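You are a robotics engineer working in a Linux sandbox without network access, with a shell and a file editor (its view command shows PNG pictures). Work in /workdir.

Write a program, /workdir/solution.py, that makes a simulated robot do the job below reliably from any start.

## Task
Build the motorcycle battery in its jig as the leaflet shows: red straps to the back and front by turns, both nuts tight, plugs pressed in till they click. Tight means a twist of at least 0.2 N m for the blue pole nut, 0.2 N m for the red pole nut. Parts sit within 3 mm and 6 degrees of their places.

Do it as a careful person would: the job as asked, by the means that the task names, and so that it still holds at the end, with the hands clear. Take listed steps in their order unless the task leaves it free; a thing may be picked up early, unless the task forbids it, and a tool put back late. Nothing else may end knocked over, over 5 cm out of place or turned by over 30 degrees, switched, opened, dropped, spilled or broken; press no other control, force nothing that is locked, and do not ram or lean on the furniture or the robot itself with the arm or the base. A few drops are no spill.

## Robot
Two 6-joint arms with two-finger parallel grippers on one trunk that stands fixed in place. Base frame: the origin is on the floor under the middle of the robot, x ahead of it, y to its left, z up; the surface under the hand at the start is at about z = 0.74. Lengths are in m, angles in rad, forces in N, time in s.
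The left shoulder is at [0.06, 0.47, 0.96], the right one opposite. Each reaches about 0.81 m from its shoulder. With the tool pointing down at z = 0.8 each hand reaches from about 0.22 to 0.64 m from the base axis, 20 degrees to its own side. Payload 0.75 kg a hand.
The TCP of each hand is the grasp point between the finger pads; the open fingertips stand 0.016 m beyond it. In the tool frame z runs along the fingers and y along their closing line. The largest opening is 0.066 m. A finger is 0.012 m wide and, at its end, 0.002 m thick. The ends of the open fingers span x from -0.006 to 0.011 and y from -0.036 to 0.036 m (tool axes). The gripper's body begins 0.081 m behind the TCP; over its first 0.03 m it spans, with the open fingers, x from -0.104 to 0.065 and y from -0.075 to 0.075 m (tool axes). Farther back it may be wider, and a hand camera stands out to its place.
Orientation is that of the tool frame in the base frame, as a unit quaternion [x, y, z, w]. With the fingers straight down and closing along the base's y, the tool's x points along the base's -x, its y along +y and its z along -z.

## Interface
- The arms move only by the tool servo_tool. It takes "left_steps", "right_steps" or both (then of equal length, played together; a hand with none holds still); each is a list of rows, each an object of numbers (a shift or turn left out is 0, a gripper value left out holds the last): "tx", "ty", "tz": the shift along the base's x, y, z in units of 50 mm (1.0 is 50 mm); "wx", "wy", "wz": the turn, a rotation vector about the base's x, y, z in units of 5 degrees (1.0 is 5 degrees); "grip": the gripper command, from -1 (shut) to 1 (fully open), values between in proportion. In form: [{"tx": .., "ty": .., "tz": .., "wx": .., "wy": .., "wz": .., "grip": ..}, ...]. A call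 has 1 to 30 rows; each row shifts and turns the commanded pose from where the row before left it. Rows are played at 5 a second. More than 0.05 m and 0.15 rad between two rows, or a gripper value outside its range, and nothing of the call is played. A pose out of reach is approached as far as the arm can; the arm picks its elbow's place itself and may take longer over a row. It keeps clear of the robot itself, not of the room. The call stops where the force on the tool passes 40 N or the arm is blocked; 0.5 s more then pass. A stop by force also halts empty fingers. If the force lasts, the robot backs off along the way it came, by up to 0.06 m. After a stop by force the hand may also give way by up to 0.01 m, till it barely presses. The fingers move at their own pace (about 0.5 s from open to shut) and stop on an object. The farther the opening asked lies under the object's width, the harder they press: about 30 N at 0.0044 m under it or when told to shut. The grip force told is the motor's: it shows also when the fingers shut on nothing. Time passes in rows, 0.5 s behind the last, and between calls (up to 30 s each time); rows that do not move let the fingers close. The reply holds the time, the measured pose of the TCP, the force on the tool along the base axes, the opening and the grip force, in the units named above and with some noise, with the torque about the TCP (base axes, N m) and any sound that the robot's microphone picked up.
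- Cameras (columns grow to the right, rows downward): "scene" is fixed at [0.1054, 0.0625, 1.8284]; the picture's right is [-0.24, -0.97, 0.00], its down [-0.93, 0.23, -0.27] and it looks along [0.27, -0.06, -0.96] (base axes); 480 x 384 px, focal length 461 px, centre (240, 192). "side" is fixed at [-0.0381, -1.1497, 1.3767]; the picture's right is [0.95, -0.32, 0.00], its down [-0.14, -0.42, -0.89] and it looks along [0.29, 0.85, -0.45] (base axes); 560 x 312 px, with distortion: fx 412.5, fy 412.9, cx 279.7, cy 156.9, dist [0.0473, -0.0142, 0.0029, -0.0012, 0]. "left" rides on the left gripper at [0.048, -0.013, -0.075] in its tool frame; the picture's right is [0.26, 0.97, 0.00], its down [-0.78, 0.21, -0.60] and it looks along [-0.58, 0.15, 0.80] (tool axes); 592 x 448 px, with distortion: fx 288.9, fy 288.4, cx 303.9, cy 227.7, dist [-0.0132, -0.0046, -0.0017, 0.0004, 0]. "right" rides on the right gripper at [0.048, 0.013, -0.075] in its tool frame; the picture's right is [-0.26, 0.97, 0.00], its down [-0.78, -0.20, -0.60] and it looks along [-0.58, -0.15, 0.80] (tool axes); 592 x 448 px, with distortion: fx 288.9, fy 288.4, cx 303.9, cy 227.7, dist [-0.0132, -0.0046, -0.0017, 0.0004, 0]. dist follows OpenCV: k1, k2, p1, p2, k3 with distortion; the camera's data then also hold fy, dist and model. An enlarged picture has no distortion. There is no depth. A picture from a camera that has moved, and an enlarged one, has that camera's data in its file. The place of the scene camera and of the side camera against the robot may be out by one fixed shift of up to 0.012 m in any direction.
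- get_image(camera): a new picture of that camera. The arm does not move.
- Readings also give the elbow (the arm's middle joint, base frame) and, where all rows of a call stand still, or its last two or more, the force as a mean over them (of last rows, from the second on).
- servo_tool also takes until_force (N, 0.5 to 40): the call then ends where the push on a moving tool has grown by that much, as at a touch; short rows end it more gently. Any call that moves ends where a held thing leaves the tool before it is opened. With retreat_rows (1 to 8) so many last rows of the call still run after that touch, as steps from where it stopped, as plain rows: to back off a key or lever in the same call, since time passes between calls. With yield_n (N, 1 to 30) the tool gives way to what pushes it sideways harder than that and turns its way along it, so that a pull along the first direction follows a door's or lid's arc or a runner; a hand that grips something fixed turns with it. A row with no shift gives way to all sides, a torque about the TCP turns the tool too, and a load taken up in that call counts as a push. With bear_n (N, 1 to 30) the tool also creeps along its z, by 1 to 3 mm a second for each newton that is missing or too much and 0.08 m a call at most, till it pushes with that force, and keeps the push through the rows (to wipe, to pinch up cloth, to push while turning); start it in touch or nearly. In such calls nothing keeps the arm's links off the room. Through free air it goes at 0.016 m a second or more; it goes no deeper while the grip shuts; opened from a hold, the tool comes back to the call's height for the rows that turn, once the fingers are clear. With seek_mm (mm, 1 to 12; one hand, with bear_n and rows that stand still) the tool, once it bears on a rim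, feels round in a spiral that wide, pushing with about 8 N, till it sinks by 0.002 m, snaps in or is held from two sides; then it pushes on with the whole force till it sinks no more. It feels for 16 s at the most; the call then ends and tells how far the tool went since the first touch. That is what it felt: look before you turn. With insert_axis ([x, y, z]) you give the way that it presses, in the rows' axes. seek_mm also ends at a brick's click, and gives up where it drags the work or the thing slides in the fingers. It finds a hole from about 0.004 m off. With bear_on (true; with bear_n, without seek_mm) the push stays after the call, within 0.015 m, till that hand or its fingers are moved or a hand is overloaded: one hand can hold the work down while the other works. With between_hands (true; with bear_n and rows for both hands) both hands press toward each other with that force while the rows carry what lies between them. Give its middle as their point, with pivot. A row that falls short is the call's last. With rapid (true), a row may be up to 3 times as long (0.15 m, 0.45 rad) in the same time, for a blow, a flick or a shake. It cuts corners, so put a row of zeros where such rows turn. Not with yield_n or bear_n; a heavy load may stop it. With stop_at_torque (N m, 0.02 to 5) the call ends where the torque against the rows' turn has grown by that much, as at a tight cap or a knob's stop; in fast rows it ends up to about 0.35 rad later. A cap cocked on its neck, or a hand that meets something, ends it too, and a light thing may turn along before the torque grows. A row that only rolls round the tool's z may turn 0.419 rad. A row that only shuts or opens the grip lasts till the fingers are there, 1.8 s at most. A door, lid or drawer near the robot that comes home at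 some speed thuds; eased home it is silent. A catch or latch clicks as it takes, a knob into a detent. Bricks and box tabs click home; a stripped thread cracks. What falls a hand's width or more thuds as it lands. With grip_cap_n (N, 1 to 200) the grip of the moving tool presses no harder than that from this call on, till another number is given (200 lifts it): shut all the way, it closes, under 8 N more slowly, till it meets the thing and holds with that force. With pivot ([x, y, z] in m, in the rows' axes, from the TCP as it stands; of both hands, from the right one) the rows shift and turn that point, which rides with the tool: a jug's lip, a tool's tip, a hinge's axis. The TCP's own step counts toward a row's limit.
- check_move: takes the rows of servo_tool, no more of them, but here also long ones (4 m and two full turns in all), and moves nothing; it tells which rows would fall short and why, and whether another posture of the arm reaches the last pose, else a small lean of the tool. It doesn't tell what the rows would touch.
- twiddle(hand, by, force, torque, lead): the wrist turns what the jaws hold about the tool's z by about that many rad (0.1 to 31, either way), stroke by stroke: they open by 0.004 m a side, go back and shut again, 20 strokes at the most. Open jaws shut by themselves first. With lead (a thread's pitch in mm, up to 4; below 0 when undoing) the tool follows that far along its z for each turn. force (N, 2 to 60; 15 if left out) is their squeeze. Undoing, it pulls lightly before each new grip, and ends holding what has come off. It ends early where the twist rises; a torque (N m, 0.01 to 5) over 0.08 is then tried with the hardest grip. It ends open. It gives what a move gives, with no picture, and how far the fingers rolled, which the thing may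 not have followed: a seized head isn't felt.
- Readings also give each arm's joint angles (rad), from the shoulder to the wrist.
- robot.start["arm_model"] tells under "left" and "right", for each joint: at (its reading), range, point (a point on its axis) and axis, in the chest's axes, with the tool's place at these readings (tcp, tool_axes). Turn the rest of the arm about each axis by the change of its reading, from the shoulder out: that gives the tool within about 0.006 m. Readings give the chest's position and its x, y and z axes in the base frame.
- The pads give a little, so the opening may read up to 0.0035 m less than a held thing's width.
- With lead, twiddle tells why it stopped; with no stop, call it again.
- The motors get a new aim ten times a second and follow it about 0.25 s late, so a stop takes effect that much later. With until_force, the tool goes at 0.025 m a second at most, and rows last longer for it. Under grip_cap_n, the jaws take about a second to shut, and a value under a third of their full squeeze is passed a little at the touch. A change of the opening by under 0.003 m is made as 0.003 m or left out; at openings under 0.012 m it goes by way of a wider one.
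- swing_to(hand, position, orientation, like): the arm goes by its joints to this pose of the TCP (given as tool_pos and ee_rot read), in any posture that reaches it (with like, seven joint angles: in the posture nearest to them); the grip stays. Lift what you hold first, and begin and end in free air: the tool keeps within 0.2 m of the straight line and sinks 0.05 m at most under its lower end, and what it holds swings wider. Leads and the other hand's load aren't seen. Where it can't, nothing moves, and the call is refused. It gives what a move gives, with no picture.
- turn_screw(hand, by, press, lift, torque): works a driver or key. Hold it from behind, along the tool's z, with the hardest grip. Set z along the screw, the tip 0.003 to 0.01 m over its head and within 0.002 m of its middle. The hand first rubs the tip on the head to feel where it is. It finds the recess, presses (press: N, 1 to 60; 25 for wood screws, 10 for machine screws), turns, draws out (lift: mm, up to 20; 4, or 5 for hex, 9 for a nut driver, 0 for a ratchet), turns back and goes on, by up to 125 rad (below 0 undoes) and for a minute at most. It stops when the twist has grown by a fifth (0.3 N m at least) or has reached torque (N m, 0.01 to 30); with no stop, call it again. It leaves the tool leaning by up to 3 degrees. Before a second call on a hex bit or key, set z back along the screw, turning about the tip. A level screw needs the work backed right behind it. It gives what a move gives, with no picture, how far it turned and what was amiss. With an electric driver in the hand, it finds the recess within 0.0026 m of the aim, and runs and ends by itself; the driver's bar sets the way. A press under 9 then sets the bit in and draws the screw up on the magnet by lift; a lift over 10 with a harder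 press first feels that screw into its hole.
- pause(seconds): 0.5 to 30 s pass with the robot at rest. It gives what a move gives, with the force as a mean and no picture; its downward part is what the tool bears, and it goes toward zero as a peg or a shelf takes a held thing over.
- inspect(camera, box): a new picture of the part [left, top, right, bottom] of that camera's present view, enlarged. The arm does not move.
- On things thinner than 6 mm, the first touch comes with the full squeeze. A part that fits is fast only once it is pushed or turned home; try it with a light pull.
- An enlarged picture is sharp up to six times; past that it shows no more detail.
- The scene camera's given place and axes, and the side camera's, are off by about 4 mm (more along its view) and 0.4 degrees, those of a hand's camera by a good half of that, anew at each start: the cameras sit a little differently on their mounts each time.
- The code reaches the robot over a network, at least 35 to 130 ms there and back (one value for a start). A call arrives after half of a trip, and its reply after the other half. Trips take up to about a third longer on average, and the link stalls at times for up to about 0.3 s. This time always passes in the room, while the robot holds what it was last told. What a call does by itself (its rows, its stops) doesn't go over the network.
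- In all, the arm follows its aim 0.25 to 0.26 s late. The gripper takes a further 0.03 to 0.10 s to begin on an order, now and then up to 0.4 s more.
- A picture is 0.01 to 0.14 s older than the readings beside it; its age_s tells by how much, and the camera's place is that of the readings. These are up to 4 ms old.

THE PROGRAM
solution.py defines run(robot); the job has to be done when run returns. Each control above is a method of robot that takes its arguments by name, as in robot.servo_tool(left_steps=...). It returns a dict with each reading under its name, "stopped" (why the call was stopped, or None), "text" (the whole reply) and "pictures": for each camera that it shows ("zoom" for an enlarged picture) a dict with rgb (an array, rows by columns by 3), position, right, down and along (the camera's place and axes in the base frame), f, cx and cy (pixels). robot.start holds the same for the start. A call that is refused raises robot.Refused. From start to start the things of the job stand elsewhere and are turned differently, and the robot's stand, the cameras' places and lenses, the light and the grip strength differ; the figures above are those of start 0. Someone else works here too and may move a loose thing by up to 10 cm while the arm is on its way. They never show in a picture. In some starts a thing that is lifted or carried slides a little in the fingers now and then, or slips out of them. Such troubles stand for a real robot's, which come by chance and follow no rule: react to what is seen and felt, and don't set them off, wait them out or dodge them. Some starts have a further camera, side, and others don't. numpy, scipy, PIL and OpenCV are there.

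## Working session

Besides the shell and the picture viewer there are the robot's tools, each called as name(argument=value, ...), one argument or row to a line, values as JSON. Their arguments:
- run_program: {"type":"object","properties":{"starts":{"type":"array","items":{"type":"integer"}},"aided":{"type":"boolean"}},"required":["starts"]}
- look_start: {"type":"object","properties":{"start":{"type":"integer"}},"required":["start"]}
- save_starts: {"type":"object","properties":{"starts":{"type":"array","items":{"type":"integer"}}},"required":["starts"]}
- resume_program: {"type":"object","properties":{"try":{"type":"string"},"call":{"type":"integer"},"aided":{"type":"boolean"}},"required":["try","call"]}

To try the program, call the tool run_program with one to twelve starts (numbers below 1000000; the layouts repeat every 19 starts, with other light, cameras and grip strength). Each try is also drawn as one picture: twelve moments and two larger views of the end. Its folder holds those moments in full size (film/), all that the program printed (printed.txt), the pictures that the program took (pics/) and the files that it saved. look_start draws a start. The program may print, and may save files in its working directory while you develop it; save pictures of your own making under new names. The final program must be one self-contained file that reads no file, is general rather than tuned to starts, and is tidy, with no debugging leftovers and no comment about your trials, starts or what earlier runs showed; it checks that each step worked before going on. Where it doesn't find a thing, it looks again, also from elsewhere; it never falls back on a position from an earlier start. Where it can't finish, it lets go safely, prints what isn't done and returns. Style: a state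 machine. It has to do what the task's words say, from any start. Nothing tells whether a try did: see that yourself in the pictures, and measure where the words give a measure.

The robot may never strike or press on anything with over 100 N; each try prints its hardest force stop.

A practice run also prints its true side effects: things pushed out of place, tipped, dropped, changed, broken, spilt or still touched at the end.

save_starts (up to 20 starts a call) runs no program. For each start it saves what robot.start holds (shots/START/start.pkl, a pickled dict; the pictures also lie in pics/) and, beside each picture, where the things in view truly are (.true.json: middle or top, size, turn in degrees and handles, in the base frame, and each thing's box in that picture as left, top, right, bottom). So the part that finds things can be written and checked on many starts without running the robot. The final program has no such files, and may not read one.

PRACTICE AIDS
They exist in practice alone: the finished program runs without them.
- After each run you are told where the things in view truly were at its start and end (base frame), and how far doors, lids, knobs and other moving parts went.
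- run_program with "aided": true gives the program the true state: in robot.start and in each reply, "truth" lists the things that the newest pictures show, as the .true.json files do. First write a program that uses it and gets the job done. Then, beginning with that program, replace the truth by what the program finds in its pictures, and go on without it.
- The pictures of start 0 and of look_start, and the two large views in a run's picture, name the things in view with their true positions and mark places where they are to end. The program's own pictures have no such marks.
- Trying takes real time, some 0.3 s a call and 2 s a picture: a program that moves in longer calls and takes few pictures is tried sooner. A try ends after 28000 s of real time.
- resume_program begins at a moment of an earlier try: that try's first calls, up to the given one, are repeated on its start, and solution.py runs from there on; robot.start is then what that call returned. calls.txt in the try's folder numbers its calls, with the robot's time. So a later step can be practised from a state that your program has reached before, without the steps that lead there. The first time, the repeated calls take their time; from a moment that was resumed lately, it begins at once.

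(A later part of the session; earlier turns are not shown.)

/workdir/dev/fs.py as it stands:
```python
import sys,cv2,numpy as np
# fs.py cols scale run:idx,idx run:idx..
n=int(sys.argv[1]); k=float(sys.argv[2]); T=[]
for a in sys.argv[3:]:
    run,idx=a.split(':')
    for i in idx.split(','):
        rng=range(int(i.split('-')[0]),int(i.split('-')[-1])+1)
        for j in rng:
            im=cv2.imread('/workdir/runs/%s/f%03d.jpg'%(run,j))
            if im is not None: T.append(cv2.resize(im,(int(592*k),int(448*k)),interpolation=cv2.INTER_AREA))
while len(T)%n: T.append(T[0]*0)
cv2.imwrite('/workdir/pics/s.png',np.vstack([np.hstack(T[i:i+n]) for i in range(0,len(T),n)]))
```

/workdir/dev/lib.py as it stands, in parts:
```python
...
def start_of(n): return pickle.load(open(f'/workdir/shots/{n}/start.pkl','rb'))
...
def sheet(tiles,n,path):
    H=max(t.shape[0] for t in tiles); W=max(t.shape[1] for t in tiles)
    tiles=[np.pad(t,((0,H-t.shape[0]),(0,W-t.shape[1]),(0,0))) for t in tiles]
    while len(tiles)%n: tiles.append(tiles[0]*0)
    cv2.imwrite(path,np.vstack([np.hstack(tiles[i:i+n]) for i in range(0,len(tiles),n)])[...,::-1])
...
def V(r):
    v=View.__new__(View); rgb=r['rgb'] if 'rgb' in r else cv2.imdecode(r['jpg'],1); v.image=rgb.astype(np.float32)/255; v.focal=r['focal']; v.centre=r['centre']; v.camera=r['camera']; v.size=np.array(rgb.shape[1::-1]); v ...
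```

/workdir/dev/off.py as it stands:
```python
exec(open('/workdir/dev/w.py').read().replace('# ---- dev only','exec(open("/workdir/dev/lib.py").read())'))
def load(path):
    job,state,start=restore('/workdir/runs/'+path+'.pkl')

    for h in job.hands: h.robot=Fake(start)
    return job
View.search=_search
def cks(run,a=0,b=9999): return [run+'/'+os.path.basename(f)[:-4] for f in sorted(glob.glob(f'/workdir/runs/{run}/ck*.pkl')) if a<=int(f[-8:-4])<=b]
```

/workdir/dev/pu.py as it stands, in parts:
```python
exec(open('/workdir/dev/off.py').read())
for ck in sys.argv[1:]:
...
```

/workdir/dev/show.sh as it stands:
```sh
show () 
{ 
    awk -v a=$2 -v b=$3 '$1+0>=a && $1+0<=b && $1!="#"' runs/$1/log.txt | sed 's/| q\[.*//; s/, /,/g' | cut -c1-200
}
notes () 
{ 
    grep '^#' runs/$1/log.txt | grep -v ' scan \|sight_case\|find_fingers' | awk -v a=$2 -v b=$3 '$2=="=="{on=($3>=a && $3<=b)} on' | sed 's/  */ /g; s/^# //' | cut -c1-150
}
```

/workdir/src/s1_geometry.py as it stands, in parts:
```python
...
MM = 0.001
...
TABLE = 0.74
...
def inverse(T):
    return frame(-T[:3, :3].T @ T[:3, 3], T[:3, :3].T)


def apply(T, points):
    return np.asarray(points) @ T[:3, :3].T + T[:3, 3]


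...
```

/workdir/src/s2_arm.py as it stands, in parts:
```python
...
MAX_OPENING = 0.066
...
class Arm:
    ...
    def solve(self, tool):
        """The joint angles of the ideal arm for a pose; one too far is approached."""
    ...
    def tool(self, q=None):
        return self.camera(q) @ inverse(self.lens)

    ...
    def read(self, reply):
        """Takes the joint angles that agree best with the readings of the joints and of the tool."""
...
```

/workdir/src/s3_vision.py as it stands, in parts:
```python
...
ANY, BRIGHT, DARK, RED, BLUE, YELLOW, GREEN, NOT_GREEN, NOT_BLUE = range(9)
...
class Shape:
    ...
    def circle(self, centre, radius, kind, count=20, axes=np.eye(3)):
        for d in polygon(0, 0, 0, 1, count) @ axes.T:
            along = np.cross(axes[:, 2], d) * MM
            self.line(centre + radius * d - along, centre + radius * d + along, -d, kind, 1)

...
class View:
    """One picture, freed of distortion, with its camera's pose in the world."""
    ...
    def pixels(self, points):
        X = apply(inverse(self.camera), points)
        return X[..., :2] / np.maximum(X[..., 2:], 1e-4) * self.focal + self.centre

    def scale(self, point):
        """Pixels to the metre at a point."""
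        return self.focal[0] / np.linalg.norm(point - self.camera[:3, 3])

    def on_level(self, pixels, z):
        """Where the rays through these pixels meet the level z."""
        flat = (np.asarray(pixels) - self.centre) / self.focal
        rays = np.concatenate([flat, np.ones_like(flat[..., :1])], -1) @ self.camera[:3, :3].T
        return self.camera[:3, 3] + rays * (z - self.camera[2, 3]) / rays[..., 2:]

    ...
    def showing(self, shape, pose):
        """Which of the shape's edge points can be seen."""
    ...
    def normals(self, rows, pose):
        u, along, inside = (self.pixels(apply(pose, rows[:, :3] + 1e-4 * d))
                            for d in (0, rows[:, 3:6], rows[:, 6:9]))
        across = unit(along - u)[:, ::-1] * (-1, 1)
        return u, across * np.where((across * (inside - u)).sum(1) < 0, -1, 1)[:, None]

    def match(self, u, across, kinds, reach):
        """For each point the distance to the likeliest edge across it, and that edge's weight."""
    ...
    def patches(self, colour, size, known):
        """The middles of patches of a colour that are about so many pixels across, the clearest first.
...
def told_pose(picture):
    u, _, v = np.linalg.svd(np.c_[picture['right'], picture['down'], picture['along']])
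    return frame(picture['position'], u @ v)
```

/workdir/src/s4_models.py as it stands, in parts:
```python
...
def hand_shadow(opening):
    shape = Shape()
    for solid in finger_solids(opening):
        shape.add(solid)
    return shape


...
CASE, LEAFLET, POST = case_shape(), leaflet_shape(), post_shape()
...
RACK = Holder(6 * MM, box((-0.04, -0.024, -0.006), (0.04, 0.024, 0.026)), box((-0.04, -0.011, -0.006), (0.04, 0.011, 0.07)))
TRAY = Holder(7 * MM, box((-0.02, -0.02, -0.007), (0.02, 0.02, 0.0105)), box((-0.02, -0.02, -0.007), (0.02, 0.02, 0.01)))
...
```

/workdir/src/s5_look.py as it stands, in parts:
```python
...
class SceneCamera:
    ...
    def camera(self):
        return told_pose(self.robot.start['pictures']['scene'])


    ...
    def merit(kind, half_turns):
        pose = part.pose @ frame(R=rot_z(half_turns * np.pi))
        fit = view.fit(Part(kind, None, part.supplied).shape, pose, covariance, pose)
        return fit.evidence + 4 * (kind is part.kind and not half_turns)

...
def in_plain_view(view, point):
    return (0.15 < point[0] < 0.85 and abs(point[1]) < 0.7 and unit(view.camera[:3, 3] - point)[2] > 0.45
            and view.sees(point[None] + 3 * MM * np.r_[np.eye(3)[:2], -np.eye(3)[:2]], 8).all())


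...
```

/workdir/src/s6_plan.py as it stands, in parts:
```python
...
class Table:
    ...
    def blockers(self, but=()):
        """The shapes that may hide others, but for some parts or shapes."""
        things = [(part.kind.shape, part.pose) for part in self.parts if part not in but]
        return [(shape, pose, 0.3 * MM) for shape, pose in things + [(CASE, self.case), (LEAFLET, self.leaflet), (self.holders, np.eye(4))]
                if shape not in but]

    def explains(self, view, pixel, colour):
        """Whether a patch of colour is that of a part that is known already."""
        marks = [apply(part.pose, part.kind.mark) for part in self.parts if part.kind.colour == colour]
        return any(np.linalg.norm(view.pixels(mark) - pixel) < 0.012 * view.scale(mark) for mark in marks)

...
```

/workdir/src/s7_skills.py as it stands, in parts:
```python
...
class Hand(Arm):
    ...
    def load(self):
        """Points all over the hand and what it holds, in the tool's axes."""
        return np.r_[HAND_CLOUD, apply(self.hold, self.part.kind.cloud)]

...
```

```bash
cd /workdir && . dev/show.sh; grep '^#' runs/034_start52/log.txt | cut -c1-120; show 034_start52 0 70 | cut -c1-170 | tail -22
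```

```text
# == 0 FIND_FIXTURES minus end group in cell 1 0s cpu 0 91MB
# 001 find_case  0.54 134 [181.3 385.4  -0.   -0.   -0.   24. ] 
# 002 find_case  0.56 147 [ 1.3 -0.5 -0.2 -0.  -0.   0.2] 
# 003 find_leaflet  0.86 53 [ 70.4 277.   -0.4   0.    0.1  40.8] 
# == 5 CALIBRATE minus end group in cell 1 7s cpu 2 142MB
# sight_case 0.60 [-2.9  8.8 -2.4  3.   0.2  4.4]
# find_fingers 0.99 [-0.1  0.  -1.9  0.   0.  -0. ]
# sight_case 0.59 [ 6.4  3.5 -0.3 -0.8 -0.6  0.8]
# find_fingers 0.54 [ 0.2 -0.7 -0.8 -0.1  0.   0. ]
# sight_case 0.65 [ 4.9  2.3  6.  -0.3  0.3  0.1]
# find_fingers 0.97 [ 0.5 -1.9 -0.4 -0.  -0.  -0. ]
# sight_case 0.68 [-2.6  0.5 -2.3 -0.3  0.2 -0.2]
# find_fingers 0.97 [ 1.2  0.7 -1.5 -0.   0.  -0. ]
# sight_case 0.65 [ 0.3  0.6 -0.6  0.1 -0.   0.1]
# sight_case 0.65 [-0.2 -0.1  0.2  0.1  0.3 -0.1]
# sight_case 0.79 [ 0.5  0.9 -0.7  0.  -0.  -0. ]
# sight_case 0.69 [-0.2  0.5 -0.2  0.1 -0.  -0. ]
# sight_case 0.59 [ 0.1 -0.5  0.8 -0.   0.   0. ]
# 004 sight_case  0.40 53 [ 5.8  1.9  5.1  0.2 -2.4  0.2] 
# find_fingers 0.99 [ 5.1 -1.8 -1.6 -0.1 -0.1  0. ]
# 005 sight_case  0.44 72 [ 8.8  0.2  3.3  0.3 -2.5 -0.3] 
# find_fingers 0.98 [ 5.1 -0.8 -2.5 -0.1 -0.1  0. ]
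# 006 sight_case  0.39 49 [ -8.1 -10.2 -12.5  -1.4   0.8  -0.1] 
# find_fingers 0.86 [ 0.7 -1.  -5.5 -0.1  0.   0. ]
# 007 sight_case  0.35 26 [ -9.6  -8.5 -11.4  -1.3   0.7   0.1] 
# 008 sight_case  0.37 35 [-9.  -5.1 -8.1 -0.8  0.5  0.2] 
# 009 sight_case  0.37 39 [-0.7 -5.9 -3.1 -0.4  0.2 -0.5] 
# 010 sight_case  0.27 -14 [ 3.9 -6.5 -1.8 -0.4  0.1 -0.7] 
# 011 sight_case  0.36 32 [-1.8 -6.3 -3.5 -0.5  0.3 -0.4] 
# 012 sight_case  0.36 34 [-1.3 -5.8 -3.2 -0.4  0.3 -0.4] 
# 013 sight_case  0.33 14 [-1.6 -4.5 -1.6 -0.3  0.1 -0.5] 
# 014 sight_case  0.38 40 [-0.3 -0.2  2.7  0.5 -0.3 -0.5] 
# 015 sight_case  0.25 -23 [-1.8 -0.5  1.8  0.4 -0.1 -0.2] 
# 016 sight_case  0.29 -7 [-1.8 -0.1  2.3  0.4 -0.1 -0.1] 
# 017 sight_case  0.33 17 [-0.8  0.2  2.9  0.5 -0.3 -0.2] 
# 018 sight_case  0.35 30 [ 5.9 -5.1 -0.2 -0.2 -0.2 -0.8] 
# 019 sight_case  0.37 36 [ 0.8 -4.6 -1.9 -0.3  0.1 -0.5] 
# left 9 rms [0.75 0.47 1.02 1.41 3.73 0.76] [ 48.7 -12.4 -77.1]
# right 1 rms [0. 0. 0. 0. 0. 0.] [ 47.1  12.9 -75. ]
# == 66 FINISH minus end group in cell 1 90s cpu 8 142MB
26 60 l  24x[246.5,-27.1,-45.7,-34.5,131.8,55.7] | [568.7,362.1,967.1] F[-4.0,-1.4,-0.8] T0.04 o66.0 |  
28 63 l  14x[-321.4,58.9,58.2,53.5,-41.4,-45.4] | [248.9,417.4,1031.5] F[1.9,-0.9,0.7] T0.01 o66.0 |  
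29 68 r  18x[175.2,496.5,-48.7,30.6,-18.4,-4.0] | [421.3,74.0,968.2] F[-1.9,-1.5,0.3] T0.02 o66.0 |  
32 70 r  7x[26.1,-32.1,19.8,5.0,4.7,9.1] | [451.6,44.5,973.9] F[3.8,5.0,1.1] T-0.02 o66.0 |  
35 78 r  30x[-78.0,-42.2,14.8,-84.0,-89.0,93.3] | [374.8,1.8,997.8] F[2.3,3.6,0.5] T-0.06 o66.0 |  
36 82 r  22x[-108.4,3.3,-6.1,-69.6,-56.0,65.3] | [267.7,4.8,996.9] F[0.5,2.6,-0.6] T-0.08 o66.0 |  
39 85 r  7x[-2.9,-14.5,52.2,-1.1,3.1,2.1] | [260.2,-10.9,1043.3] F[-1.0,0.4,-1.2] T-0.07 o66.0 |  
41 88 r  10x[86.1,32.3,-26.7,-4.7,6.5,3.3] | [347.6,19.2,1025.0] F[-1.8,-2.3,0.5] T-0.03 o66.0 |  
43 95 r  30x[37.6,-68.0,33.8,86.9,109.9,-87.7] | [386.0,-43.1,1054.5] F[2.1,2.5,0.8] T0.0 o66.0 |  
44 102 r  30x[26.0,-53.9,-53.4,63.0,128.3,-86.3] | [411.3,-99.3,1014.4] F[0.2,0.4,1.7] T-0.01 o66.0 |  
45 104 r  8x[15.9,-17.1,-13.0,13.0,26.2,-17.4] | [426.3,-115.1,1000.0] F[0.2,0.2,0.6] T0.03 o66.0 |  
47 106 r  8x[2.5,-80.3,-21.9,6.1,-9.7,11.0] | [429.5,-194.4,977.6] F[0.9,-0.4,1.2] T0.0 o66.0 |  
49 109 r  11x[-8.9,107.7,45.0,-8.1,7.3,-14.0] | [419.3,-92.3,1005.3] F[0.2,-0.2,-0.2] T0.06 o66.0 |  
51 111 r  4x[15.8,1.4,-17.5,-0.9,-0.2,3.4] | [434.5,-90.7,998.8] F[-3.2,-1.1,0.1] T-0.03 o66.0 |  
53 113 r  5x[19.1,-29.3,2.8,4.1,7.7,-0.3] | [455.0,-118.7,1002.6] F[-1.9,-0.8,0.1] T-0.04 o66.0 |  
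55 116 r  9x[112.6,-16.1,-38.3,7.0,7.9,18.5] | [567.8,-133.9,961.9] F[-4.8,-1.5,0.6] T-0.08 o66.0 |  
57 118 r  5x[-19.3,39.6,10.3,-3.9,-2.5,-1.4] | [549.0,-93.4,958.0] F[5.2,1.6,-1.3] T0.05 o66.0 |  
59 120 r  5x[-1.5,-42.4,10.5,2.2,3.3,-3.4] | [550.7,-134.6,971.3] F[3.9,1.7,-0.8] T-0.02 o66.0 |  
61 122 r  7x[18.1,23.9,-5.9,-0.4,-13.3,14.1] | [566.2,-114.5,977.2] F[-4.7,-1.3,-0.1] T-0.05 o66.0 |  
63 125 r  12x[-130.3,-80.9,14.7,4.8,-26.8,-8.2] | [434.0,-192.3,990.2] F[2.2,0.3,-0.9] T0.02 o66.0 |  
65 128 r  8x[16.1,81.8,3.2,-5.2,13.9,-10.0] | [449.1,-114.3,997.9] F[-2.8,-0.9,0.1] T0.04 o66.0 |  
67 132 r  17x[-203.0,-314.6,25.2,-69.3,-39.8,56.2] | [250.4,-424.9,1030.9] F[2.2,0.2,0.7] T0.03 o66.0 |  
```

```bash
cd /workdir && . dev/show.sh; notes 034_start49 320 400; show 034_start49 330 350
```

```text
== 320 CHOOSE cover 830s cpu 170 233MB
move right lean 40 cost 3.1 True tilt 0 [ 0.5365 -0.1711 0.7374] [0.4637 0.0314 0.841 ]
== 320 PICK cover 832s cpu 171 233MB
127 pick cover 0.52 42 [ 5.3 -13.4 2.1 -0.3 -0.1 0. ] true [0.565, -0.213, 0.758] tilt 0 off [-23. 29. -0.]
128 pick cover 0.53 44 [ 5. -13.1 2.3 -0.4 0. 0. ] true [0.565, -0.213, 0.758] tilt 0 off [-23. 29. -0.]
reach_down True [-1.3 -1. -1.7]
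== 334 FIT cover 844s cpu 171 233MB
129 inspect_hold cover 0.47 26 [ 0.3 0.6 -0.1 -0. -0.2 0.2] true [0.459, 0.085, 0.917] tilt 1 off [ 4. -53. -0.]
130 register 0.00 -99 [0. 0. 0. 0. 0. 0.] 
tap [-2. 2.3 20.3] aim [0. 0.] entry 29.0
push_home 17.7 False
== 348 CHECK cover 867s cpu 171 233MB
131 register 0.00 -99 [0. 0. 0. 0. 0. 0.] 
132 check cover 0.28 -3 [ 1. -0.2 15.1 -0.6 2.6 -0.6] true [0.462, 0.089, 0.882] tilt 26 off [ 3. -58. -8.]
SETBACK the part is not at its seat
== 350 SURVEY cover 869s cpu 172 233MB
missing {}
== 368 CHOOSE cover 1149s cpu 263 235MB
SETBACK no way to move the part
== 368 SURVEY cover 1154s cpu 265 235MB
missing {}
== 383 CHOOSE cover 1299s cpu 324 238MB
move left lean 0 cost 0.0 False tilt 0 [0.3134 0.065 0.7395] [0.548 0.276 0.74 ]
== 383 PICK cover 1304s cpu 326 238MB
145 pick seal 0.97 66 [ 1.2 -3.9 -0.4 0.1 -0. 0. ] true [0.31, 0.068, 0.744] tilt 0 off [ 5. -7. -1.]
146 pick seal 0.97 66 [ 1.2 -3.8 -0.5 0.4 -0.2 0. ] true [0.31, 0.068, 0.744] tilt 0 off [ 5. -7. -1.]
reach_down True [-0.7 -0.4 -0.4]
== 395 SET_DOWN cover 1316s cpu 327 238MB
147 inspect_hold seal 0.48 11 [ 0.1 -0.1 -0.8 0. -0.1 0. ] true [0.544, 0.286, 0.788] tilt 1 off [ 6. -9. -1.]
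330 689 r until_f=6 3x[0.8,-3.8,-20.3,-0.2,1.0,-0.6] | [518.3,-191.7,783.7] F[-1.6,-2.0,1.0] T-0.05 o38.0 |  
331 690 r until_f=6 2x[-2.8,3.2,-2.9,0.2,0.2,0.2] | [516.9,-191.5,780.0] F[-3.6,-3.1,2.3] T0.0 o38.0 |  
332 692 r grip_ca=5 g-1.00 | [518.0,-190.2,780.0] F[-1.4,-0.8,3.6] T0.03 o25.9 |  
333 693 r grip_ca=200 g-1.00 | [518.0,-190.2,780.0] F[-0.8,-1.6,3.6] T0.05 o25.6 |  
334 695 r  4x[-0.5,-1.7,38.3,0.2,-0.6,0.0] | [514.8,-192.7,803.1] F[3.4,2.4,-2.9] T0.08 o25.6 |  
335 701 r  28x[-37.7,220.2,154.6,53.4,9.3,137.6] | [482.0,30.7,949.7] F[5.3,3.7,-0.7] T0.03 o25.6 |  
336 702 r  3x[3.5,-2.1,-24.0,-0.8,0.9,-0.2] | [483.3,30.6,944.2] F[-0.2,-0.2,-0.1] T0.07 o25.6 |  
339 704 r  6x[0.3,-0.4,-27.1,-0.2,0.6,-0.4] | [483.6,29.4,920.6] F[0.0,-0.3,-1.1] T0.03 o25.6 |  
340 707 r until_f=5 13x[-2.5,2.4,-22.0,-0.2,0.4,-0.0] | [482.7,28.9,914.5] F[-3.5,-2.9,-0.9] T-0.04 o25.6 | stopped in row 7: force 
341 709 r until_f=6 9x[-0.5,2.1,-22.7,-0.5,-0.1,0.3] | [482.3,31.0,912.4] F[-3.2,-2.3,-0.5] T-0.06 o25.6 | stopped in row 8: force 
342 712 r until_f=7 8x[3.3,-2.7,-20.7,0.0,0.1,-0.1] | [483.3,32.3,906.6] F[-2.4,-1.6,0.6] T-0.03 o25.6 | stopped in row 8: force 
343 714 r until_f=6 17x[-1.7,-0.1,-35.0,-0.7,-0.3,0.0] | [483.8,32.1,906.4] F[1.1,0.3,0.3] T0.04 o25.6 | stopped in row 6: force 
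344 716 r until_f=7 17x[-0.5,-1.6,-34.7,-1.2,0.8,-0.0] | [483.3,30.5,906.3] F[-1.9,-1.1,0.2] T-0.06 o25.6 | stopped in row 5: force 
345 718 r until_f=6 17x[-2.1,1.4,-34.7,-0.4,-0.1,0.6] | [483.7,31.6,904.4] F[-1.9,-2.3,1.4] T0.02 o25.6 | stopped in row 7: force 
346 720 r until_f=7 16x[-0.8,-1.3,-32.8,-0.8,0.5,0.1] | [483.8,30.6,904.0] F[-2.6,-0.2,1.6] T-0.02 o25.6 | stopped in row 5: force 
347 721 r  g-0.03 | [483.3,29.3,905.6] F[-1.4,-1.6,-0.1] T0.01 o31.7 |  
348 723 r  5x[-1.5,-1.9,46.3,-0.1,-0.7,0.6] | [482.2,28.4,932.9] F[0.9,0.8,-0.3] T-0.02 o31.6 |  
```

```bash
cd /workdir && python3 dev/fs.py 3 0.7 034_start52:2,4,5,9 034_start49:127,129 && python3 -c "
import cv2;print(cv2.imread('pics/s.png').shape)"
```

```text
(626, 1242, 3)
```

View /workdir/pics/s.png

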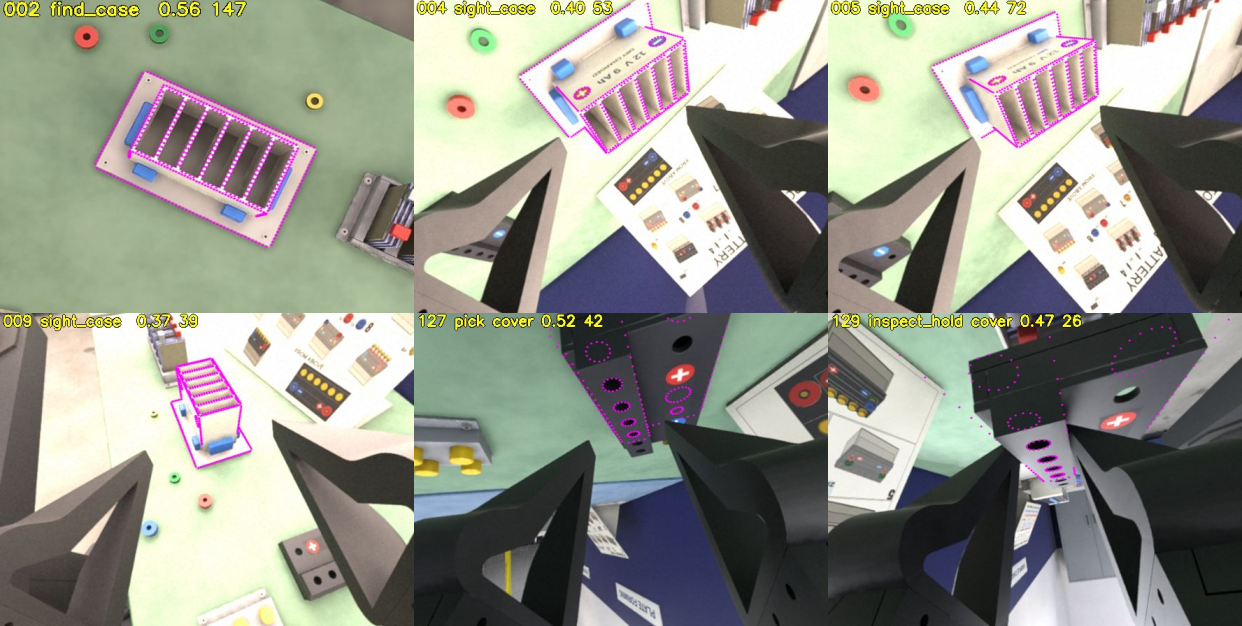

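```bash
cd /workdir && echo cover picks; grep -h ' pick cover' runs/03*/log.txt | awk '{print $5}' | sort -n | tr '\n' ' '; echo; echo cover hold;  grep -h 'inspect_hold cover' runs/03*/log.txt | awk '{print $5}' | sort -n | tr '\n' ' '; echo; echo group picks; grep -h ' pick .*group' runs/03[34]*/log.txt | sed 's/.*group //' | awk '{printf "%.1f\n",$1}' | sort -n | uniq -c | tr '\n' ' '; echo; echo round picks; grep -hE ' pick (seal|bush|plug|red|blue)' runs/03[2-4]*/log.txt | sed -E 's/.*(seal|bush|plug|nut) //' | awk '{printf "%.1f\n",$1}' | sort -n | uniq -c | tr '\n' ' '; echo; grep -n 'def V' -A6 dev/lib.py; cat > /tmp/t.py <<'EOF'
exec(open('/workdir/dev/lib.py').read())
R=pickle.load(open('/workdir/runs/034_start52/data.pkl','rb'))['rec']
for r in R[3:12]:
    v=V(r); ok=v.showing(CASE,r['pose']); rows=CASE.rows[ok]; u,n=v.normals(rows,r['pose']); d,w=v.match(u,n,rows[:,9].astype(int),2)
    h=w*np.exp(-d**2)
    grp=np.where(rows[:,2]<0.01,0,np.where(rows[:,9]==BRIGHT,1,np.where(rows[:,9]==DARK,2,3)))
    print(r['tag'],' | '.join('%d w%.2f h%.2f'%((grp==g).sum(),w[grp==g].mean(),h[grp==g].mean()) for g in range(4)),'%.0f px/m'%v.scale(r['pose'][:3,3]),np.round(np.median(v.image,(0,1)),2),(v.image.min(2)>0.95).mean().round(2))
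EOF
python3 /tmp/t.py
```

```text
cover picks
0.07 0.08 0.17 0.22 0.26 0.31 0.48 0.52 0.52 0.53 0.63 0.64 0.70 0.71 0.76 0.76 0.76 0.78 0.80 0.80 0.80 0.80 0.80 0.80 0.81 0.81 0.81 0.81 0.81 0.81 0.82 0.82 0.82 0.83 0.83 0.83 0.83 0.83 0.83 0.83 0.83 0.83 0.83 0.83 0.84 0.84 0.84 0.84 0.85 0.85 0.85 0.85 0.85 0.85 0.85 0.85 0.85 0.86 0.86 0.86 0.86 0.86 0.86 0.86 0.86 0.87 0.87 0.87 0.87 0.87 0.87 0.87 0.87 0.88 0.88 0.88 0.88 0.88 0.88 0.88 0.88 0.88 0.88 0.88 0.89 0.89 0.90 0.90 0.91 0.91 0.91 0.91 0.92 0.92 0.93 0.93 0.93 0.93 0.93 0.93 0.93 0.93 0.96 0.97 
cover hold
0.47 0.57 0.63 0.63 0.63 0.64 0.68 0.68 0.68 0.68 0.69 0.70 0.70 0.70 0.70 0.70 0.70 0.72 0.73 0.75 0.75 0.77 0.78 0.79 0.79 0.79 0.80 0.80 0.81 0.81 0.81 0.81 0.82 0.82 0.82 0.83 0.83 0.84 0.85 0.88 
group picks
      2 0.1       1 0.3      14 0.4      86 0.5     128 0.6      31 0.7 
round picks
     24 0.0       3 0.1       4 0.2       4 0.3       5 0.4       6 0.5      11 0.6      64 0.7     162 0.8     215 0.9      80 1.0 
42:def V(r):
43-    v=View.__new__(View); rgb=r['rgb'] if 'rgb' in r else cv2.imdecode(r['jpg'],1); v.image=rgb.astype(np.float32)/255; v.focal=r['focal']; v.centre=r['centre']; v.camera=r['camera']; v.size=np.array(rgb.shape[1::-1]); v.blockers=[]; v.known_slopes={}; return v
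004 sight_case  0.40 53 90 w0.87 h0.80 | 140 w0.20 h0.19 | 216 w0.69 h0.41 | 92 w0.55 h0.29 859 px/m [0.86 0.87 0.75] 0.17
005 sight_case  0.44 72 98 w0.91 h0.83 | 140 w0.24 h0.12 | 216 w0.81 h0.42 | 92 w0.72 h0.54 840 px/m [0.85 0.88 0.75] 0.17
006 sight_case  0.39 49 103 w0.77 h0.73 | 140 w0.21 h0.09 | 216 w0.60 h0.43 | 92 w0.50 h0.37 622 px/m [0.9  0.87 0.77] 0.24
007 sight_case  0.35 26 102 w0.75 h0.72 | 140 w0.05 h0.01 | 216 w0.59 h0.41 | 92 w0.41 h0.29 570 px/m [0.92 0.88 0.78] 0.3
008 sight_case  0.37 35 100 w0.82 h0.77 | 140 w0.06 h0.01 | 216 w0.60 h0.42 | 92 w0.46 h0.34 662 px/m [0.95 0.95 0.83] 0.21
009 sight_case  0.37 39 104 w0.72 h0.68 | 140 w0.15 h0.06 | 216 w0.61 h0.42 | 92 w0.51 h0.38 622 px/m [0.94 0.94 0.82] 0.15
010 sight_case  0.27 -14 103 w0.51 h0.47 | 140 w0.20 h0.06 | 216 w0.51 h0.31 | 92 w0.43 h0.30 568 px/m [0.97 0.98 0.85] 0.33
011 sight_case  0.36 32 102 w0.66 h0.63 | 140 w0.11 h0.06 | 216 w0.58 h0.41 | 92 w0.51 h0.40 636 px/m [0.98 0.98 0.86] 0.24
012 sight_case  0.36 34 103 w0.70 h0.66 | 140 w0.13 h0.07 | 216 w0.60 h0.41 | 92 w0.48 h0.36 649 px/m [0.98 0.98 0.85] 0.2
```

save_starts(
  starts=[52,54,55,56,57,58,59,60,61,62,63,64,65,66,67,68,69,70,71,72],
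)

```text
shots/52: start.pkl, pics/000_scene.true.json, pics/000_right.true.json, pics/000_left.true.json, pics/000_side.true.json
shots/54: start.pkl, pics/000_scene.true.json, pics/000_right.true.json, pics/000_left.true.json, pics/000_side.true.json
shots/55: start.pkl, pics/000_scene.true.json, pics/000_right.true.json, pics/000_left.true.json, pics/000_side.true.json
shots/56: start.pkl, pics/000_scene.true.json, pics/000_right.true.json, pics/000_left.true.json, pics/000_side.true.json
shots/57: start.pkl, pics/000_scene.true.json, pics/000_right.true.json, pics/000_left.true.json, pics/000_side.true.json
shots/58: start.pkl, pics/000_scene.true.json, pics/000_right.true.json, pics/000_left.true.json, pics/000_side.true.json
shots/59: start.pkl, pics/000_scene.true.json, pics/000_right.true.json, pics/000_left.true.json, pics/000_side.true.json
shots/60: start.pkl, pics/000_scene.true.json, pics/000_right.true.json, pics/000_left.true.json, pics/000_side.true.json
shots/61: start.pkl, pics/000_scene.true.json, pics/000_right.true.json, pics/000_left.true.json, pics/000_side.true.json
shots/62: start.pkl, pics/000_scene.true.json, pics/000_right.true.json, pics/000_left.true.json, pics/000_side.true.json
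shots/63: start.pkl, pics/000_scene.true.json, pics/000_right.true.json, pics/000_left.true.json, pics/000_side.true.json
shots/64: start.pkl, pics/000_scene.true.json, pics/000_right.true.json, pics/000_left.true.json, pics/000_side.true.json
shots/65: start.pkl, pics/000_scene.true.json, pics/000_right.true.json, pics/000_left.true.json, pics/000_side.true.json
shots/66: start.pkl, pics/000_scene.true.json, pics/000_right.true.json, pics/000_left.true.json, pics/000_side.true.json
shots/67: start.pkl, pics/000_scene.true.json, pics/000_right.true.json, pics/000_left.true.json, pics/000_side.true.json
shots/68: start.pkl, pics/000_scene.true.json, pics/000_right.true.json, pics/000_left.true.json, pics/000_side.true.json
shots/69: start.pkl, pics/000_scene.true.json, pics/000_right.true.json, pics/000_left.true.json, pics/000_side.true.json
shots/70: start.pkl, pics/000_scene.true.json, pics/000_right.true.json, pics/000_left.true.json, pics/000_side.true.json
shots/71: start.pkl, pics/000_scene.true.json, pics/000_right.true.json, pics/000_left.true.json, pics/000_side.true.json
shots/72: start.pkl, pics/000_scene.true.json, pics/000_right.true.json, pics/000_left.true.json, pics/000_side.true.json
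```

```bash
cd /workdir && cat > dev/cams.py <<'EOF'
exec(open('/workdir/dev/lib.py').read())
from scipy.ndimage import median_filter
rows=[]
for n in sorted(int(d) for d in os.listdir('/workdir/shots')):
    s=start_of(n); out=[]
    for c in('scene','left','right'):
        im=s['pictures'][c]['rgb'].astype(np.float32)/255; g=im.mean(2)
        sel=g>np.percentile(g,60); col=np.median(im[sel],0)
        lap=np.abs(cv2.Laplacian(g,-1)); 
        gx=np.hypot(*np.gradient(cv2.GaussianBlur(g,(0,0),0.5))); gy=np.hypot(*np.gradient(cv2.GaussianBlur(g,(0,0),2)))
        out.append((np.percentile(g,80),np.median(lap)*255,np.percentile(gx,99.7)/np.percentile(gy,99.7),col[0]/col[2]))
    rows.append((n,out))
A=np.array([r[1] for r in rows]); N=np.array([r[0] for r in rows])
for k,name in enumerate(('bright','noise','sharp','r/b')):
    for j,c in enumerate(('scene','left','right')):
        o=np.argsort(A[:,j,k]); print(name,c,' '.join('%d:%.2f'%(N[i],A[i,j,k]) for i in o[:4]),'..med %.2f..'%np.median(A[:,j,k]),' '.join('%d:%.2f'%(N[i],A[i,j,k]) for i in o[-5:]))
EOF
python3 dev/cams.py; cat >> /tmp/t.py <<'EOF'
for r in R[3:19]:
    v=V(r); ok=v.showing(CASE,r['pose']); rows=CASE.rows[ok]; u,n=v.normals(rows,r['pose']); d,w=v.match(u,n,rows[:,9].astype(int),2)
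    h=w*np.exp(-d**2)
    at=u[:,None]+n[:,None]*np.array([-1.5,1.5])[:,None]; p=cv2.remap(v.image,np.float32(at),None,cv2.INTER_LINEAR).mean(2).min(1)
    print(r['tag'],['%.2f %.2f'%((p>t).mean(),h[p<=t].mean()) for t in (0.85,0.9,0.95)])
EOF
python3 /tmp/t.py | tail -16
```

```text
bright scene 69:0.54 70:0.55 13:0.61 5:0.62 ..med 0.68.. 10:0.79 67:0.79 4:0.80 0:0.80 14:0.84
bright left 56:0.57 70:0.59 64:0.63 16:0.67 ..med 0.74.. 62:0.85 55:0.86 2:0.87 59:0.91 1:0.96
bright right 9:0.59 69:0.59 66:0.60 5:0.60 ..med 0.68.. 6:0.79 14:0.79 11:0.80 55:0.81 52:0.93
noise scene 12:2.00 58:2.00 52:2.00 17:2.00 ..med 3.33.. 60:5.00 69:5.67 65:5.67 11:5.67 57:5.67
noise left 18:1.67 16:1.67 70:1.67 66:1.67 ..med 2.67.. 62:4.67 71:4.67 3:4.67 14:5.00 52:5.33
noise right 9:1.67 0:1.67 7:1.67 66:1.67 ..med 2.33.. 55:4.00 52:4.33 6:4.67 5:4.67 10:5.67
sharp scene 58:2.49 18:2.52 61:2.64 9:2.75 ..med 3.05.. 55:3.57 5:3.61 70:3.62 65:3.75 63:4.22
sharp left 57:1.77 66:1.79 61:1.81 65:1.84 ..med 2.25.. 72:2.58 5:2.63 54:2.64 63:2.72 2:2.82
sharp right 65:1.69 16:1.77 6:1.80 1:1.82 ..med 2.05.. 68:2.47 57:2.50 10:2.53 11:2.57 54:2.64
r/b scene 13:0.89 60:0.89 66:0.95 68:0.97 ..med 1.05.. 61:1.11 15:1.13 4:1.15 8:1.16 12:1.16
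r/b left 66:0.91 62:0.93 13:0.94 63:0.98 ..med 1.06.. 11:1.14 4:1.15 6:1.18 12:1.19 71:1.21
r/b right 60:0.85 66:0.88 13:0.92 0:0.93 ..med 1.03.. 11:1.10 1:1.11 52:1.11 10:1.13 14:1.13
004 sight_case  0.40 53 ['0.57 0.83', '0.52 0.78', '0.43 0.70']
005 sight_case  0.44 72 ['0.57 0.85', '0.49 0.77', '0.29 0.62']
006 sight_case  0.39 49 ['0.58 0.83', '0.49 0.70', '0.34 0.57']
007 sight_case  0.35 26 ['0.58 0.77', '0.49 0.65', '0.41 0.58']
008 sight_case  0.37 35 ['0.60 0.88', '0.55 0.78', '0.41 0.61']
009 sight_case  0.37 39 ['0.52 0.63', '0.39 0.55', '0.27 0.50']
010 sight_case  0.27 -14 ['0.74 0.61', '0.57 0.50', '0.38 0.41']
011 sight_case  0.36 32 ['0.60 0.74', '0.47 0.60', '0.31 0.51']
012 sight_case  0.36 34 ['0.59 0.73', '0.44 0.57', '0.29 0.50']
013 sight_case  0.33 14 ['0.66 0.71', '0.51 0.56', '0.35 0.48']
014 sight_case  0.38 40 ['0.63 0.71', '0.42 0.60', '0.30 0.52']
015 sight_case  0.25 -23 ['0.80 0.76', '0.71 0.70', '0.53 0.51']
016 sight_case  0.29 -7 ['0.75 0.71', '0.61 0.60', '0.40 0.46']
017 sight_case  0.33 17 ['0.68 0.78', '0.52 0.60', '0.35 0.50']
018 sight_case  0.35 30 ['0.55 0.59', '0.40 0.52', '0.27 0.48']
019 sight_case  0.37 36 ['0.52 0.62', '0.39 0.55', '0.23 0.47']
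```

```bash
cd /workdir && echo cover scans; grep -h ' scan cover' runs/03[2-4]*/log.txt | awk '{printf "%.2f\n",$5}' | sort -n | tr '\n' ' ' | cut -c1-900; echo; . dev/show.sh; notes 034_start53 281 445 | head -20; grep -n ' scan ' runs/034_start53/log.txt | awk -F'[: ]' '$1>330' | head -12 | cut -c1-140; ls runs/034_start53/pics | grep -v zoom | grep png | sed -n '30,60p' | tr '\n' ' '; cat runs/034_start53/pics/$(ls runs/034_start53/pics | grep 'left.json' | tail -1)
```

```text
cover scans
0.50 0.50 0.50 0.51 0.51 0.51 0.51 0.52 0.52 0.52 0.52 0.52 0.52 0.52 0.52 0.53 0.53 0.53 0.53 0.54 0.54 0.54 0.55 0.55 0.56 0.56 0.56 0.56 0.57 0.57 0.57 0.58 0.58 0.58 0.58 0.58 0.58 0.59 0.59 0.59 0.59 0.59 0.60 0.60 0.61 0.61 0.61 0.61 0.62 0.62 0.62 0.62 0.62 0.62 0.62 0.62 0.62 0.63 0.63 0.64 0.64 0.65 0.65 0.67 0.70 0.70 0.71 0.72 0.73 0.75 0.76 0.78 0.79 0.79 0.80 0.80 0.81 0.81 0.81 0.81 0.82 0.82 0.82 0.82 0.82 0.82 0.82 0.82 0.82 0.83 0.83 0.83 0.83 0.83 0.84 0.84 0.84 0.84 0.84 0.84 0.84 0.84 0.85 0.85 0.85 0.85 0.86 0.86 0.86 0.87 0.87 0.87 0.87 0.87 0.87 0.87 0.87 0.87 0.88 0.88 0.88 0.88 0.88 0.88 0.88 0.89 0.89 0.89 0.89 0.89 0.89 0.89 0.89 0.89 0.89 0.89 0.89 0.89 0.89 0.89 0.89 0.89 0.89 0.90 0.90 0.90 0.90 0.90 0.90 0.90 0.90 0.90 0.91 0.91 0.91 0.91 0.91 0.91 0.91 0.91 0.92 0.92 0.92 0.92 0.92 0.92 0.92 0.92 0.92 0.93 0.93 0.93 0.93 0.93 0.93 0.93 0.93 0.93 0.93 0.94 

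== 281 CHOOSE plate group in cell 5 1222s cpu 361 231MB
move left lean -35 cost 3.8 True tilt 0 [0.3923 0.2306 0.7459] [ 0.4117 -0.102 0.7502]
== 281 PICK plate group in cell 5 1223s cpu 361 231MB
141 pick plate group 0.42 12 [ 0.3 0.7 -0.3 0.3 0. -0.3] true [0.39, 0.238, 0.8] tilt 0 off [ 3. -7. -0.]
142 pick plate group 0.55 24 [-4.9 1.7 0.2 0.8 3.1 -0.6] true [0.39, 0.238, 0.8] tilt 0 off [ 0. -6. -0.]
reach_down True [ 0.1 0.6 -1.4]
== 295 FIT plate group in cell 5 1233s cpu 362 231MB
DROP plate group [-0.036 0.284 0.159]
raised Lost()
== 297 LOST plate group in cell 5 1234s cpu 362 231MB
SETBACK the part slipped from the fingers
lost f143 [0.062 0.306 0.046] tilt 115
== 300 SURVEY plate group in cell 5 1236s cpu 362 231MB
missing {'plate group': 1}
== 445 CHOOSE plate group in cell 5 4832s cpu 2961 236MB
move left lean -35 cost 3.8 True tilt 0 [0.3925 0.3024 0.7458] [ 0.4117 -0.102 0.7502]
== 445 PICK plate group in cell 5 4832s cpu 2961 236MB
164 pick plate group 0.38 8 [ 0.6 0.5 -0.3 0.1 0. -0.4] true [0.39, 0.31, 0.8] tilt 0 off [ 3. -7. -1.]
165 pick plate group 0.45 15 [-4.5 0.9 -0.6 0.4 2.8 -0.4] true [0.39, 0.31, 0.8] tilt 0 off [ 1. -7. -1.]
reach_down True [ 1.1 0.2 -1.4]
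337:# 144 scan red nut 0.53 27 [ 0.1 -0.8 -0.9 -0.9  1.7  0.8] true [0.298, -0.289, 0.747] tilt 0 off [381. 282. 129.]
342:# 145 scan red nut 0.55 12 [ 0.3 -3.3  1.1  2.4 -0.2 -1.1] true [0.298, -0.289, 0.747] tilt 0 off [  18. -110.   23.]
343:# 146 scan red nut 0.52 10 [ 0.6 -3.1  1.1  2.5 -0.   0.1] true [0.298, -0.289, 0.747] tilt 0 off [   7. -110.   22.]
344:# 147 scan red nut 0.59 13 [ 0.8 -3.7  1.4  3.  -0.2 -0.8] true [0.298, -0.289, 0.747] tilt 0 off [  65. -110.   24.]
345:# 148 scan red nut 0.53 32 [ 1.6  0.8 -2.1  2.3  3.8 -0.8] true [0.298, -0.289, 0.747] tilt 0 off [376. 249. 128.]
346:# 149 scan red nut 0.53 33 [ 2.4  1.6 -2.6  1.9  2.4 -0.9] true [0.298, -0.289, 0.747] tilt 0 off [375. 244. 128.]
353:# 150 scan red nut 0.51 20 [-4.3  0.5 -2.9 -5.8  3.9 -3.5] true [0.298, -0.289, 0.747] tilt 0 off [219.  84.  26.]
354:# 151 scan red nut 0.53 24 [-1.  -2.3  0.1  2.  -0.3 -1.2] true [0.298, -0.289, 0.747] tilt 0 off [160. 129.   9.]
355:# 152 scan red nut 0.52 24 [-0.9 -2.2  0.3  1.9 -0.3 -1.1] true [0.298, -0.289, 0.747] tilt 0 off [159. 131.  14.]
356:# 153 scan plate group 0.56 7 [-0.5  1.  -2.8  0.1 -2.9  0.5] true [0.41, -0.049, 0.806] tilt 0 off [  6. -69. -57.]
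357:# 154 scan cover 0.55 24 [ 2.5 -3.8  0.5 -0.2 -0.3  2.8] true [0.473, -0.251, 0.758] tilt 0 off [-27. -48.   1.]
358:# 155 scan cover 0.58 26 [ 1.9 -2.6  2.8 -0.2  0.1  2.6] true [0.473, -0.251, 0.758] tilt 0 off [-27. -46.   3.]
120_right.png 1222_right.png 1232_right.png 1242_left.png 1247_right.png 1258_left.png 1261_right.png 1265_right.png 1281_left.png 1285_right.png 1291_right.png 1302_left.png 1308_right.png 1324_right.png 1332_right.png 1357_left.png 1361_right.png 1365_right.png 1376_left.png 1383_right.png 173_left.png 203_right.png 223_right.png 235_left.png 281_left.png 286_left.png 344_left.png 348_left.png 355_left.png 359_right.png 391_left.png {"position": [0.2688, 0.3754, 1.0735], "right": [0.9727, 0.2213, -0.0703], "down": [0.225, -0.9732, 0.049], "along": [-0.0576, -0.0635, -0.9963], "f": 288.9, "cx": 303.9, "cy": 227.7, "fy": 288.4, "dist": [-0.0132, -0.0046, -0.0017, 0.0004, 0], "model": "radial", "age_s": 0.042}
```

```bash
cd /workdir && cat >> dev/off.py <<'EOF'
def pic_view(job,run,name):
    p=json.load(open(f'/workdir/runs/{run}/pics/{name}.json')); p['rgb']=cv2.imread(f'/workdir/runs/{run}/pics/{name}.png')[...,::-1].copy()
    arm=job.hands['right' in name]; q=arm.solve(told_pose(p)@inverse(arm.mount)); v=View(p,arm.camera(q))
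    v.blockers=[(hand_shadow(MAX_OPENING),arm.tool(q),1.2*MM)]; return v
def fix_holders(T):
    T.pockets=[(TRAY if h.height==TRAY.height else RACK,f) for h,f in T.pockets]
EOF
cat > /tmp/t.py <<'EOF'
exec(open('/workdir/dev/off.py').read())
run='034_start53'; job=load(run+'/ck0445'); T=job.table; fix_holders(T)
names=sorted([f[:-4] for f in os.listdir(f'/workdir/runs/{run}/pics') if f.endswith(('left.png','right.png'))],key=lambda s:int(s.split('_')[0]))
names=[n for n in names if 340<int(n.split('_')[0])<500]; print(names)
tiles=[]
for n in names[:9]:
    v=pic_view(job,run,n); size = 0.018 * v.focal[0] / (v.camera[2, 3] - TABLE); im=np.uint8(v.image*255)
    known = [apply(part.pose, part.kind.cloud) for part in T.parts if part.kind.round and part.kind.colour == RED]
    v.blockers+=T.blockers(); k=0
    for px in v.patches(RED,size,known):
        ex=T.explains(v,px,RED); pv=any(in_plain_view(v,v.on_level(px,TABLE+h)) for h in (0.01,0.05,0.1))
        cv2.circle(im,tuple(map(int,px)),9,(0,255,0) if ex else (255,0,255) if pv else (0,0,0),2); k+=pv and not ex
    print(n,k); tiles.append(cv2.resize(im,None,fx=.7,fy=.7,interpolation=cv2.INTER_AREA))
sheet(tiles,3,'/workdir/pics/s.png')
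EOF
python3 /tmp/t.py
```

```text
['344_left', '348_left', '355_left', '359_right', '391_left', '394_left', '399_right', '413_right', '436_left', '439_right', '452_right', '466_left', '474_left', '477_right']
344_left 0
348_left 2
355_left 0
359_right 22
391_left 1
394_left 1
399_right 13
413_right 13
436_left 0
```

View /workdir/pics/s.png

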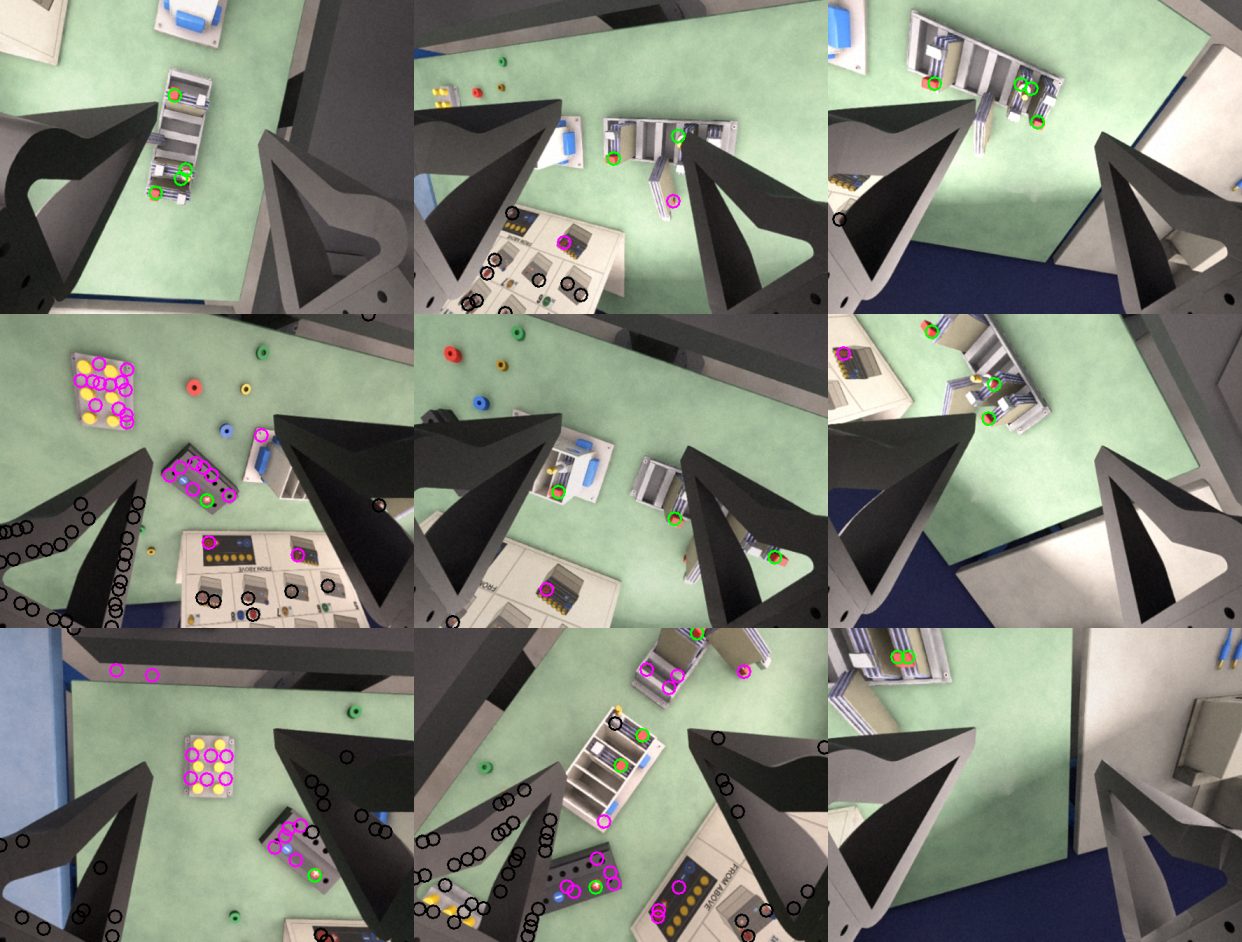

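```bash
cd /workdir && cat > /tmp/t.py <<'EOF'
exec(open('/workdir/dev/off.py').read())
from collections import defaultdict
S=defaultdict(list)
for run in sorted(os.path.basename(d) for d in glob.glob('/workdir/runs/03[34]_*')):
    c=[c for c in cks(run)]
    if len(c)<4: continue
    job=load(c[2]); T=job.table; n0,n1=int(c[1][-4:]),int(c[2][-4:])
    if T.pockets is None: continue
    names=sorted([f[:-4] for f in os.listdir(f'/workdir/runs/{run}/pics') if f.endswith(('left.png','right.png'))],key=lambda s:int(s.split('_')[0]))
    for n in [n for n in names if n0+3<int(n.split('_')[0])<n1]:
        v=pic_view(job,run,n); size = 0.018 * v.focal[0] / (v.camera[2, 3] - TABLE); fing=v.blockers
        r, g, b = np.moveaxis(v.image, -1, 0)
        for colour in (RED,GREEN,BLUE,YELLOW):
            tint = {RED: r - np.maximum(g, b) - np.maximum(g - b, 0), GREEN: g - np.maximum(r, b), BLUE: b - np.maximum(r, g), YELLOW: np.minimum(r, g) - b - np.abs(r - g) / 2}[colour] / (r + g + b + 0.2)
            near = cv2.GaussianBlur(tint, (0, 0), size / 4); merit = np.minimum(near, near - cv2.GaussianBlur(tint, (0, 0), size))
            for p in T.parts:
                m=apply(p.pose,p.kind.mark); v.blockers=fing+T.blockers([p])
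                if p.kind.colour==colour and in_plain_view(v,m):
                    x,y=np.int32(v.pixels(m)); S[p.kind.name].append(merit[max(y-6,0):y+7,max(x-6,0):x+7].max())
for k,a in S.items(): print(k,len(a),np.round(np.percentile(a,[0,5,10,25,50,90]),3))
EOF
python3 /tmp/t.py
```

```text
plate group 49 [0.147 0.176 0.2   0.224 0.235 0.267]
minus end group 13 [0.148 0.167 0.184 0.217 0.236 0.251]
cover 14 [0.084 0.096 0.104 0.113 0.125 0.141]
seal 35 [0.052 0.06  0.064 0.074 0.081 0.104]
blue nut 20 [0.071 0.093 0.119 0.129 0.145 0.193]
plug 63 [0.055 0.064 0.065 0.108 0.123 0.156]
bush 32 [0.07  0.09  0.098 0.114 0.124 0.151]
red nut 18 [0.203 0.211 0.218 0.235 0.287 0.362]
plus end group 10 [0.039 0.044 0.05  0.067 0.095 0.123]
```

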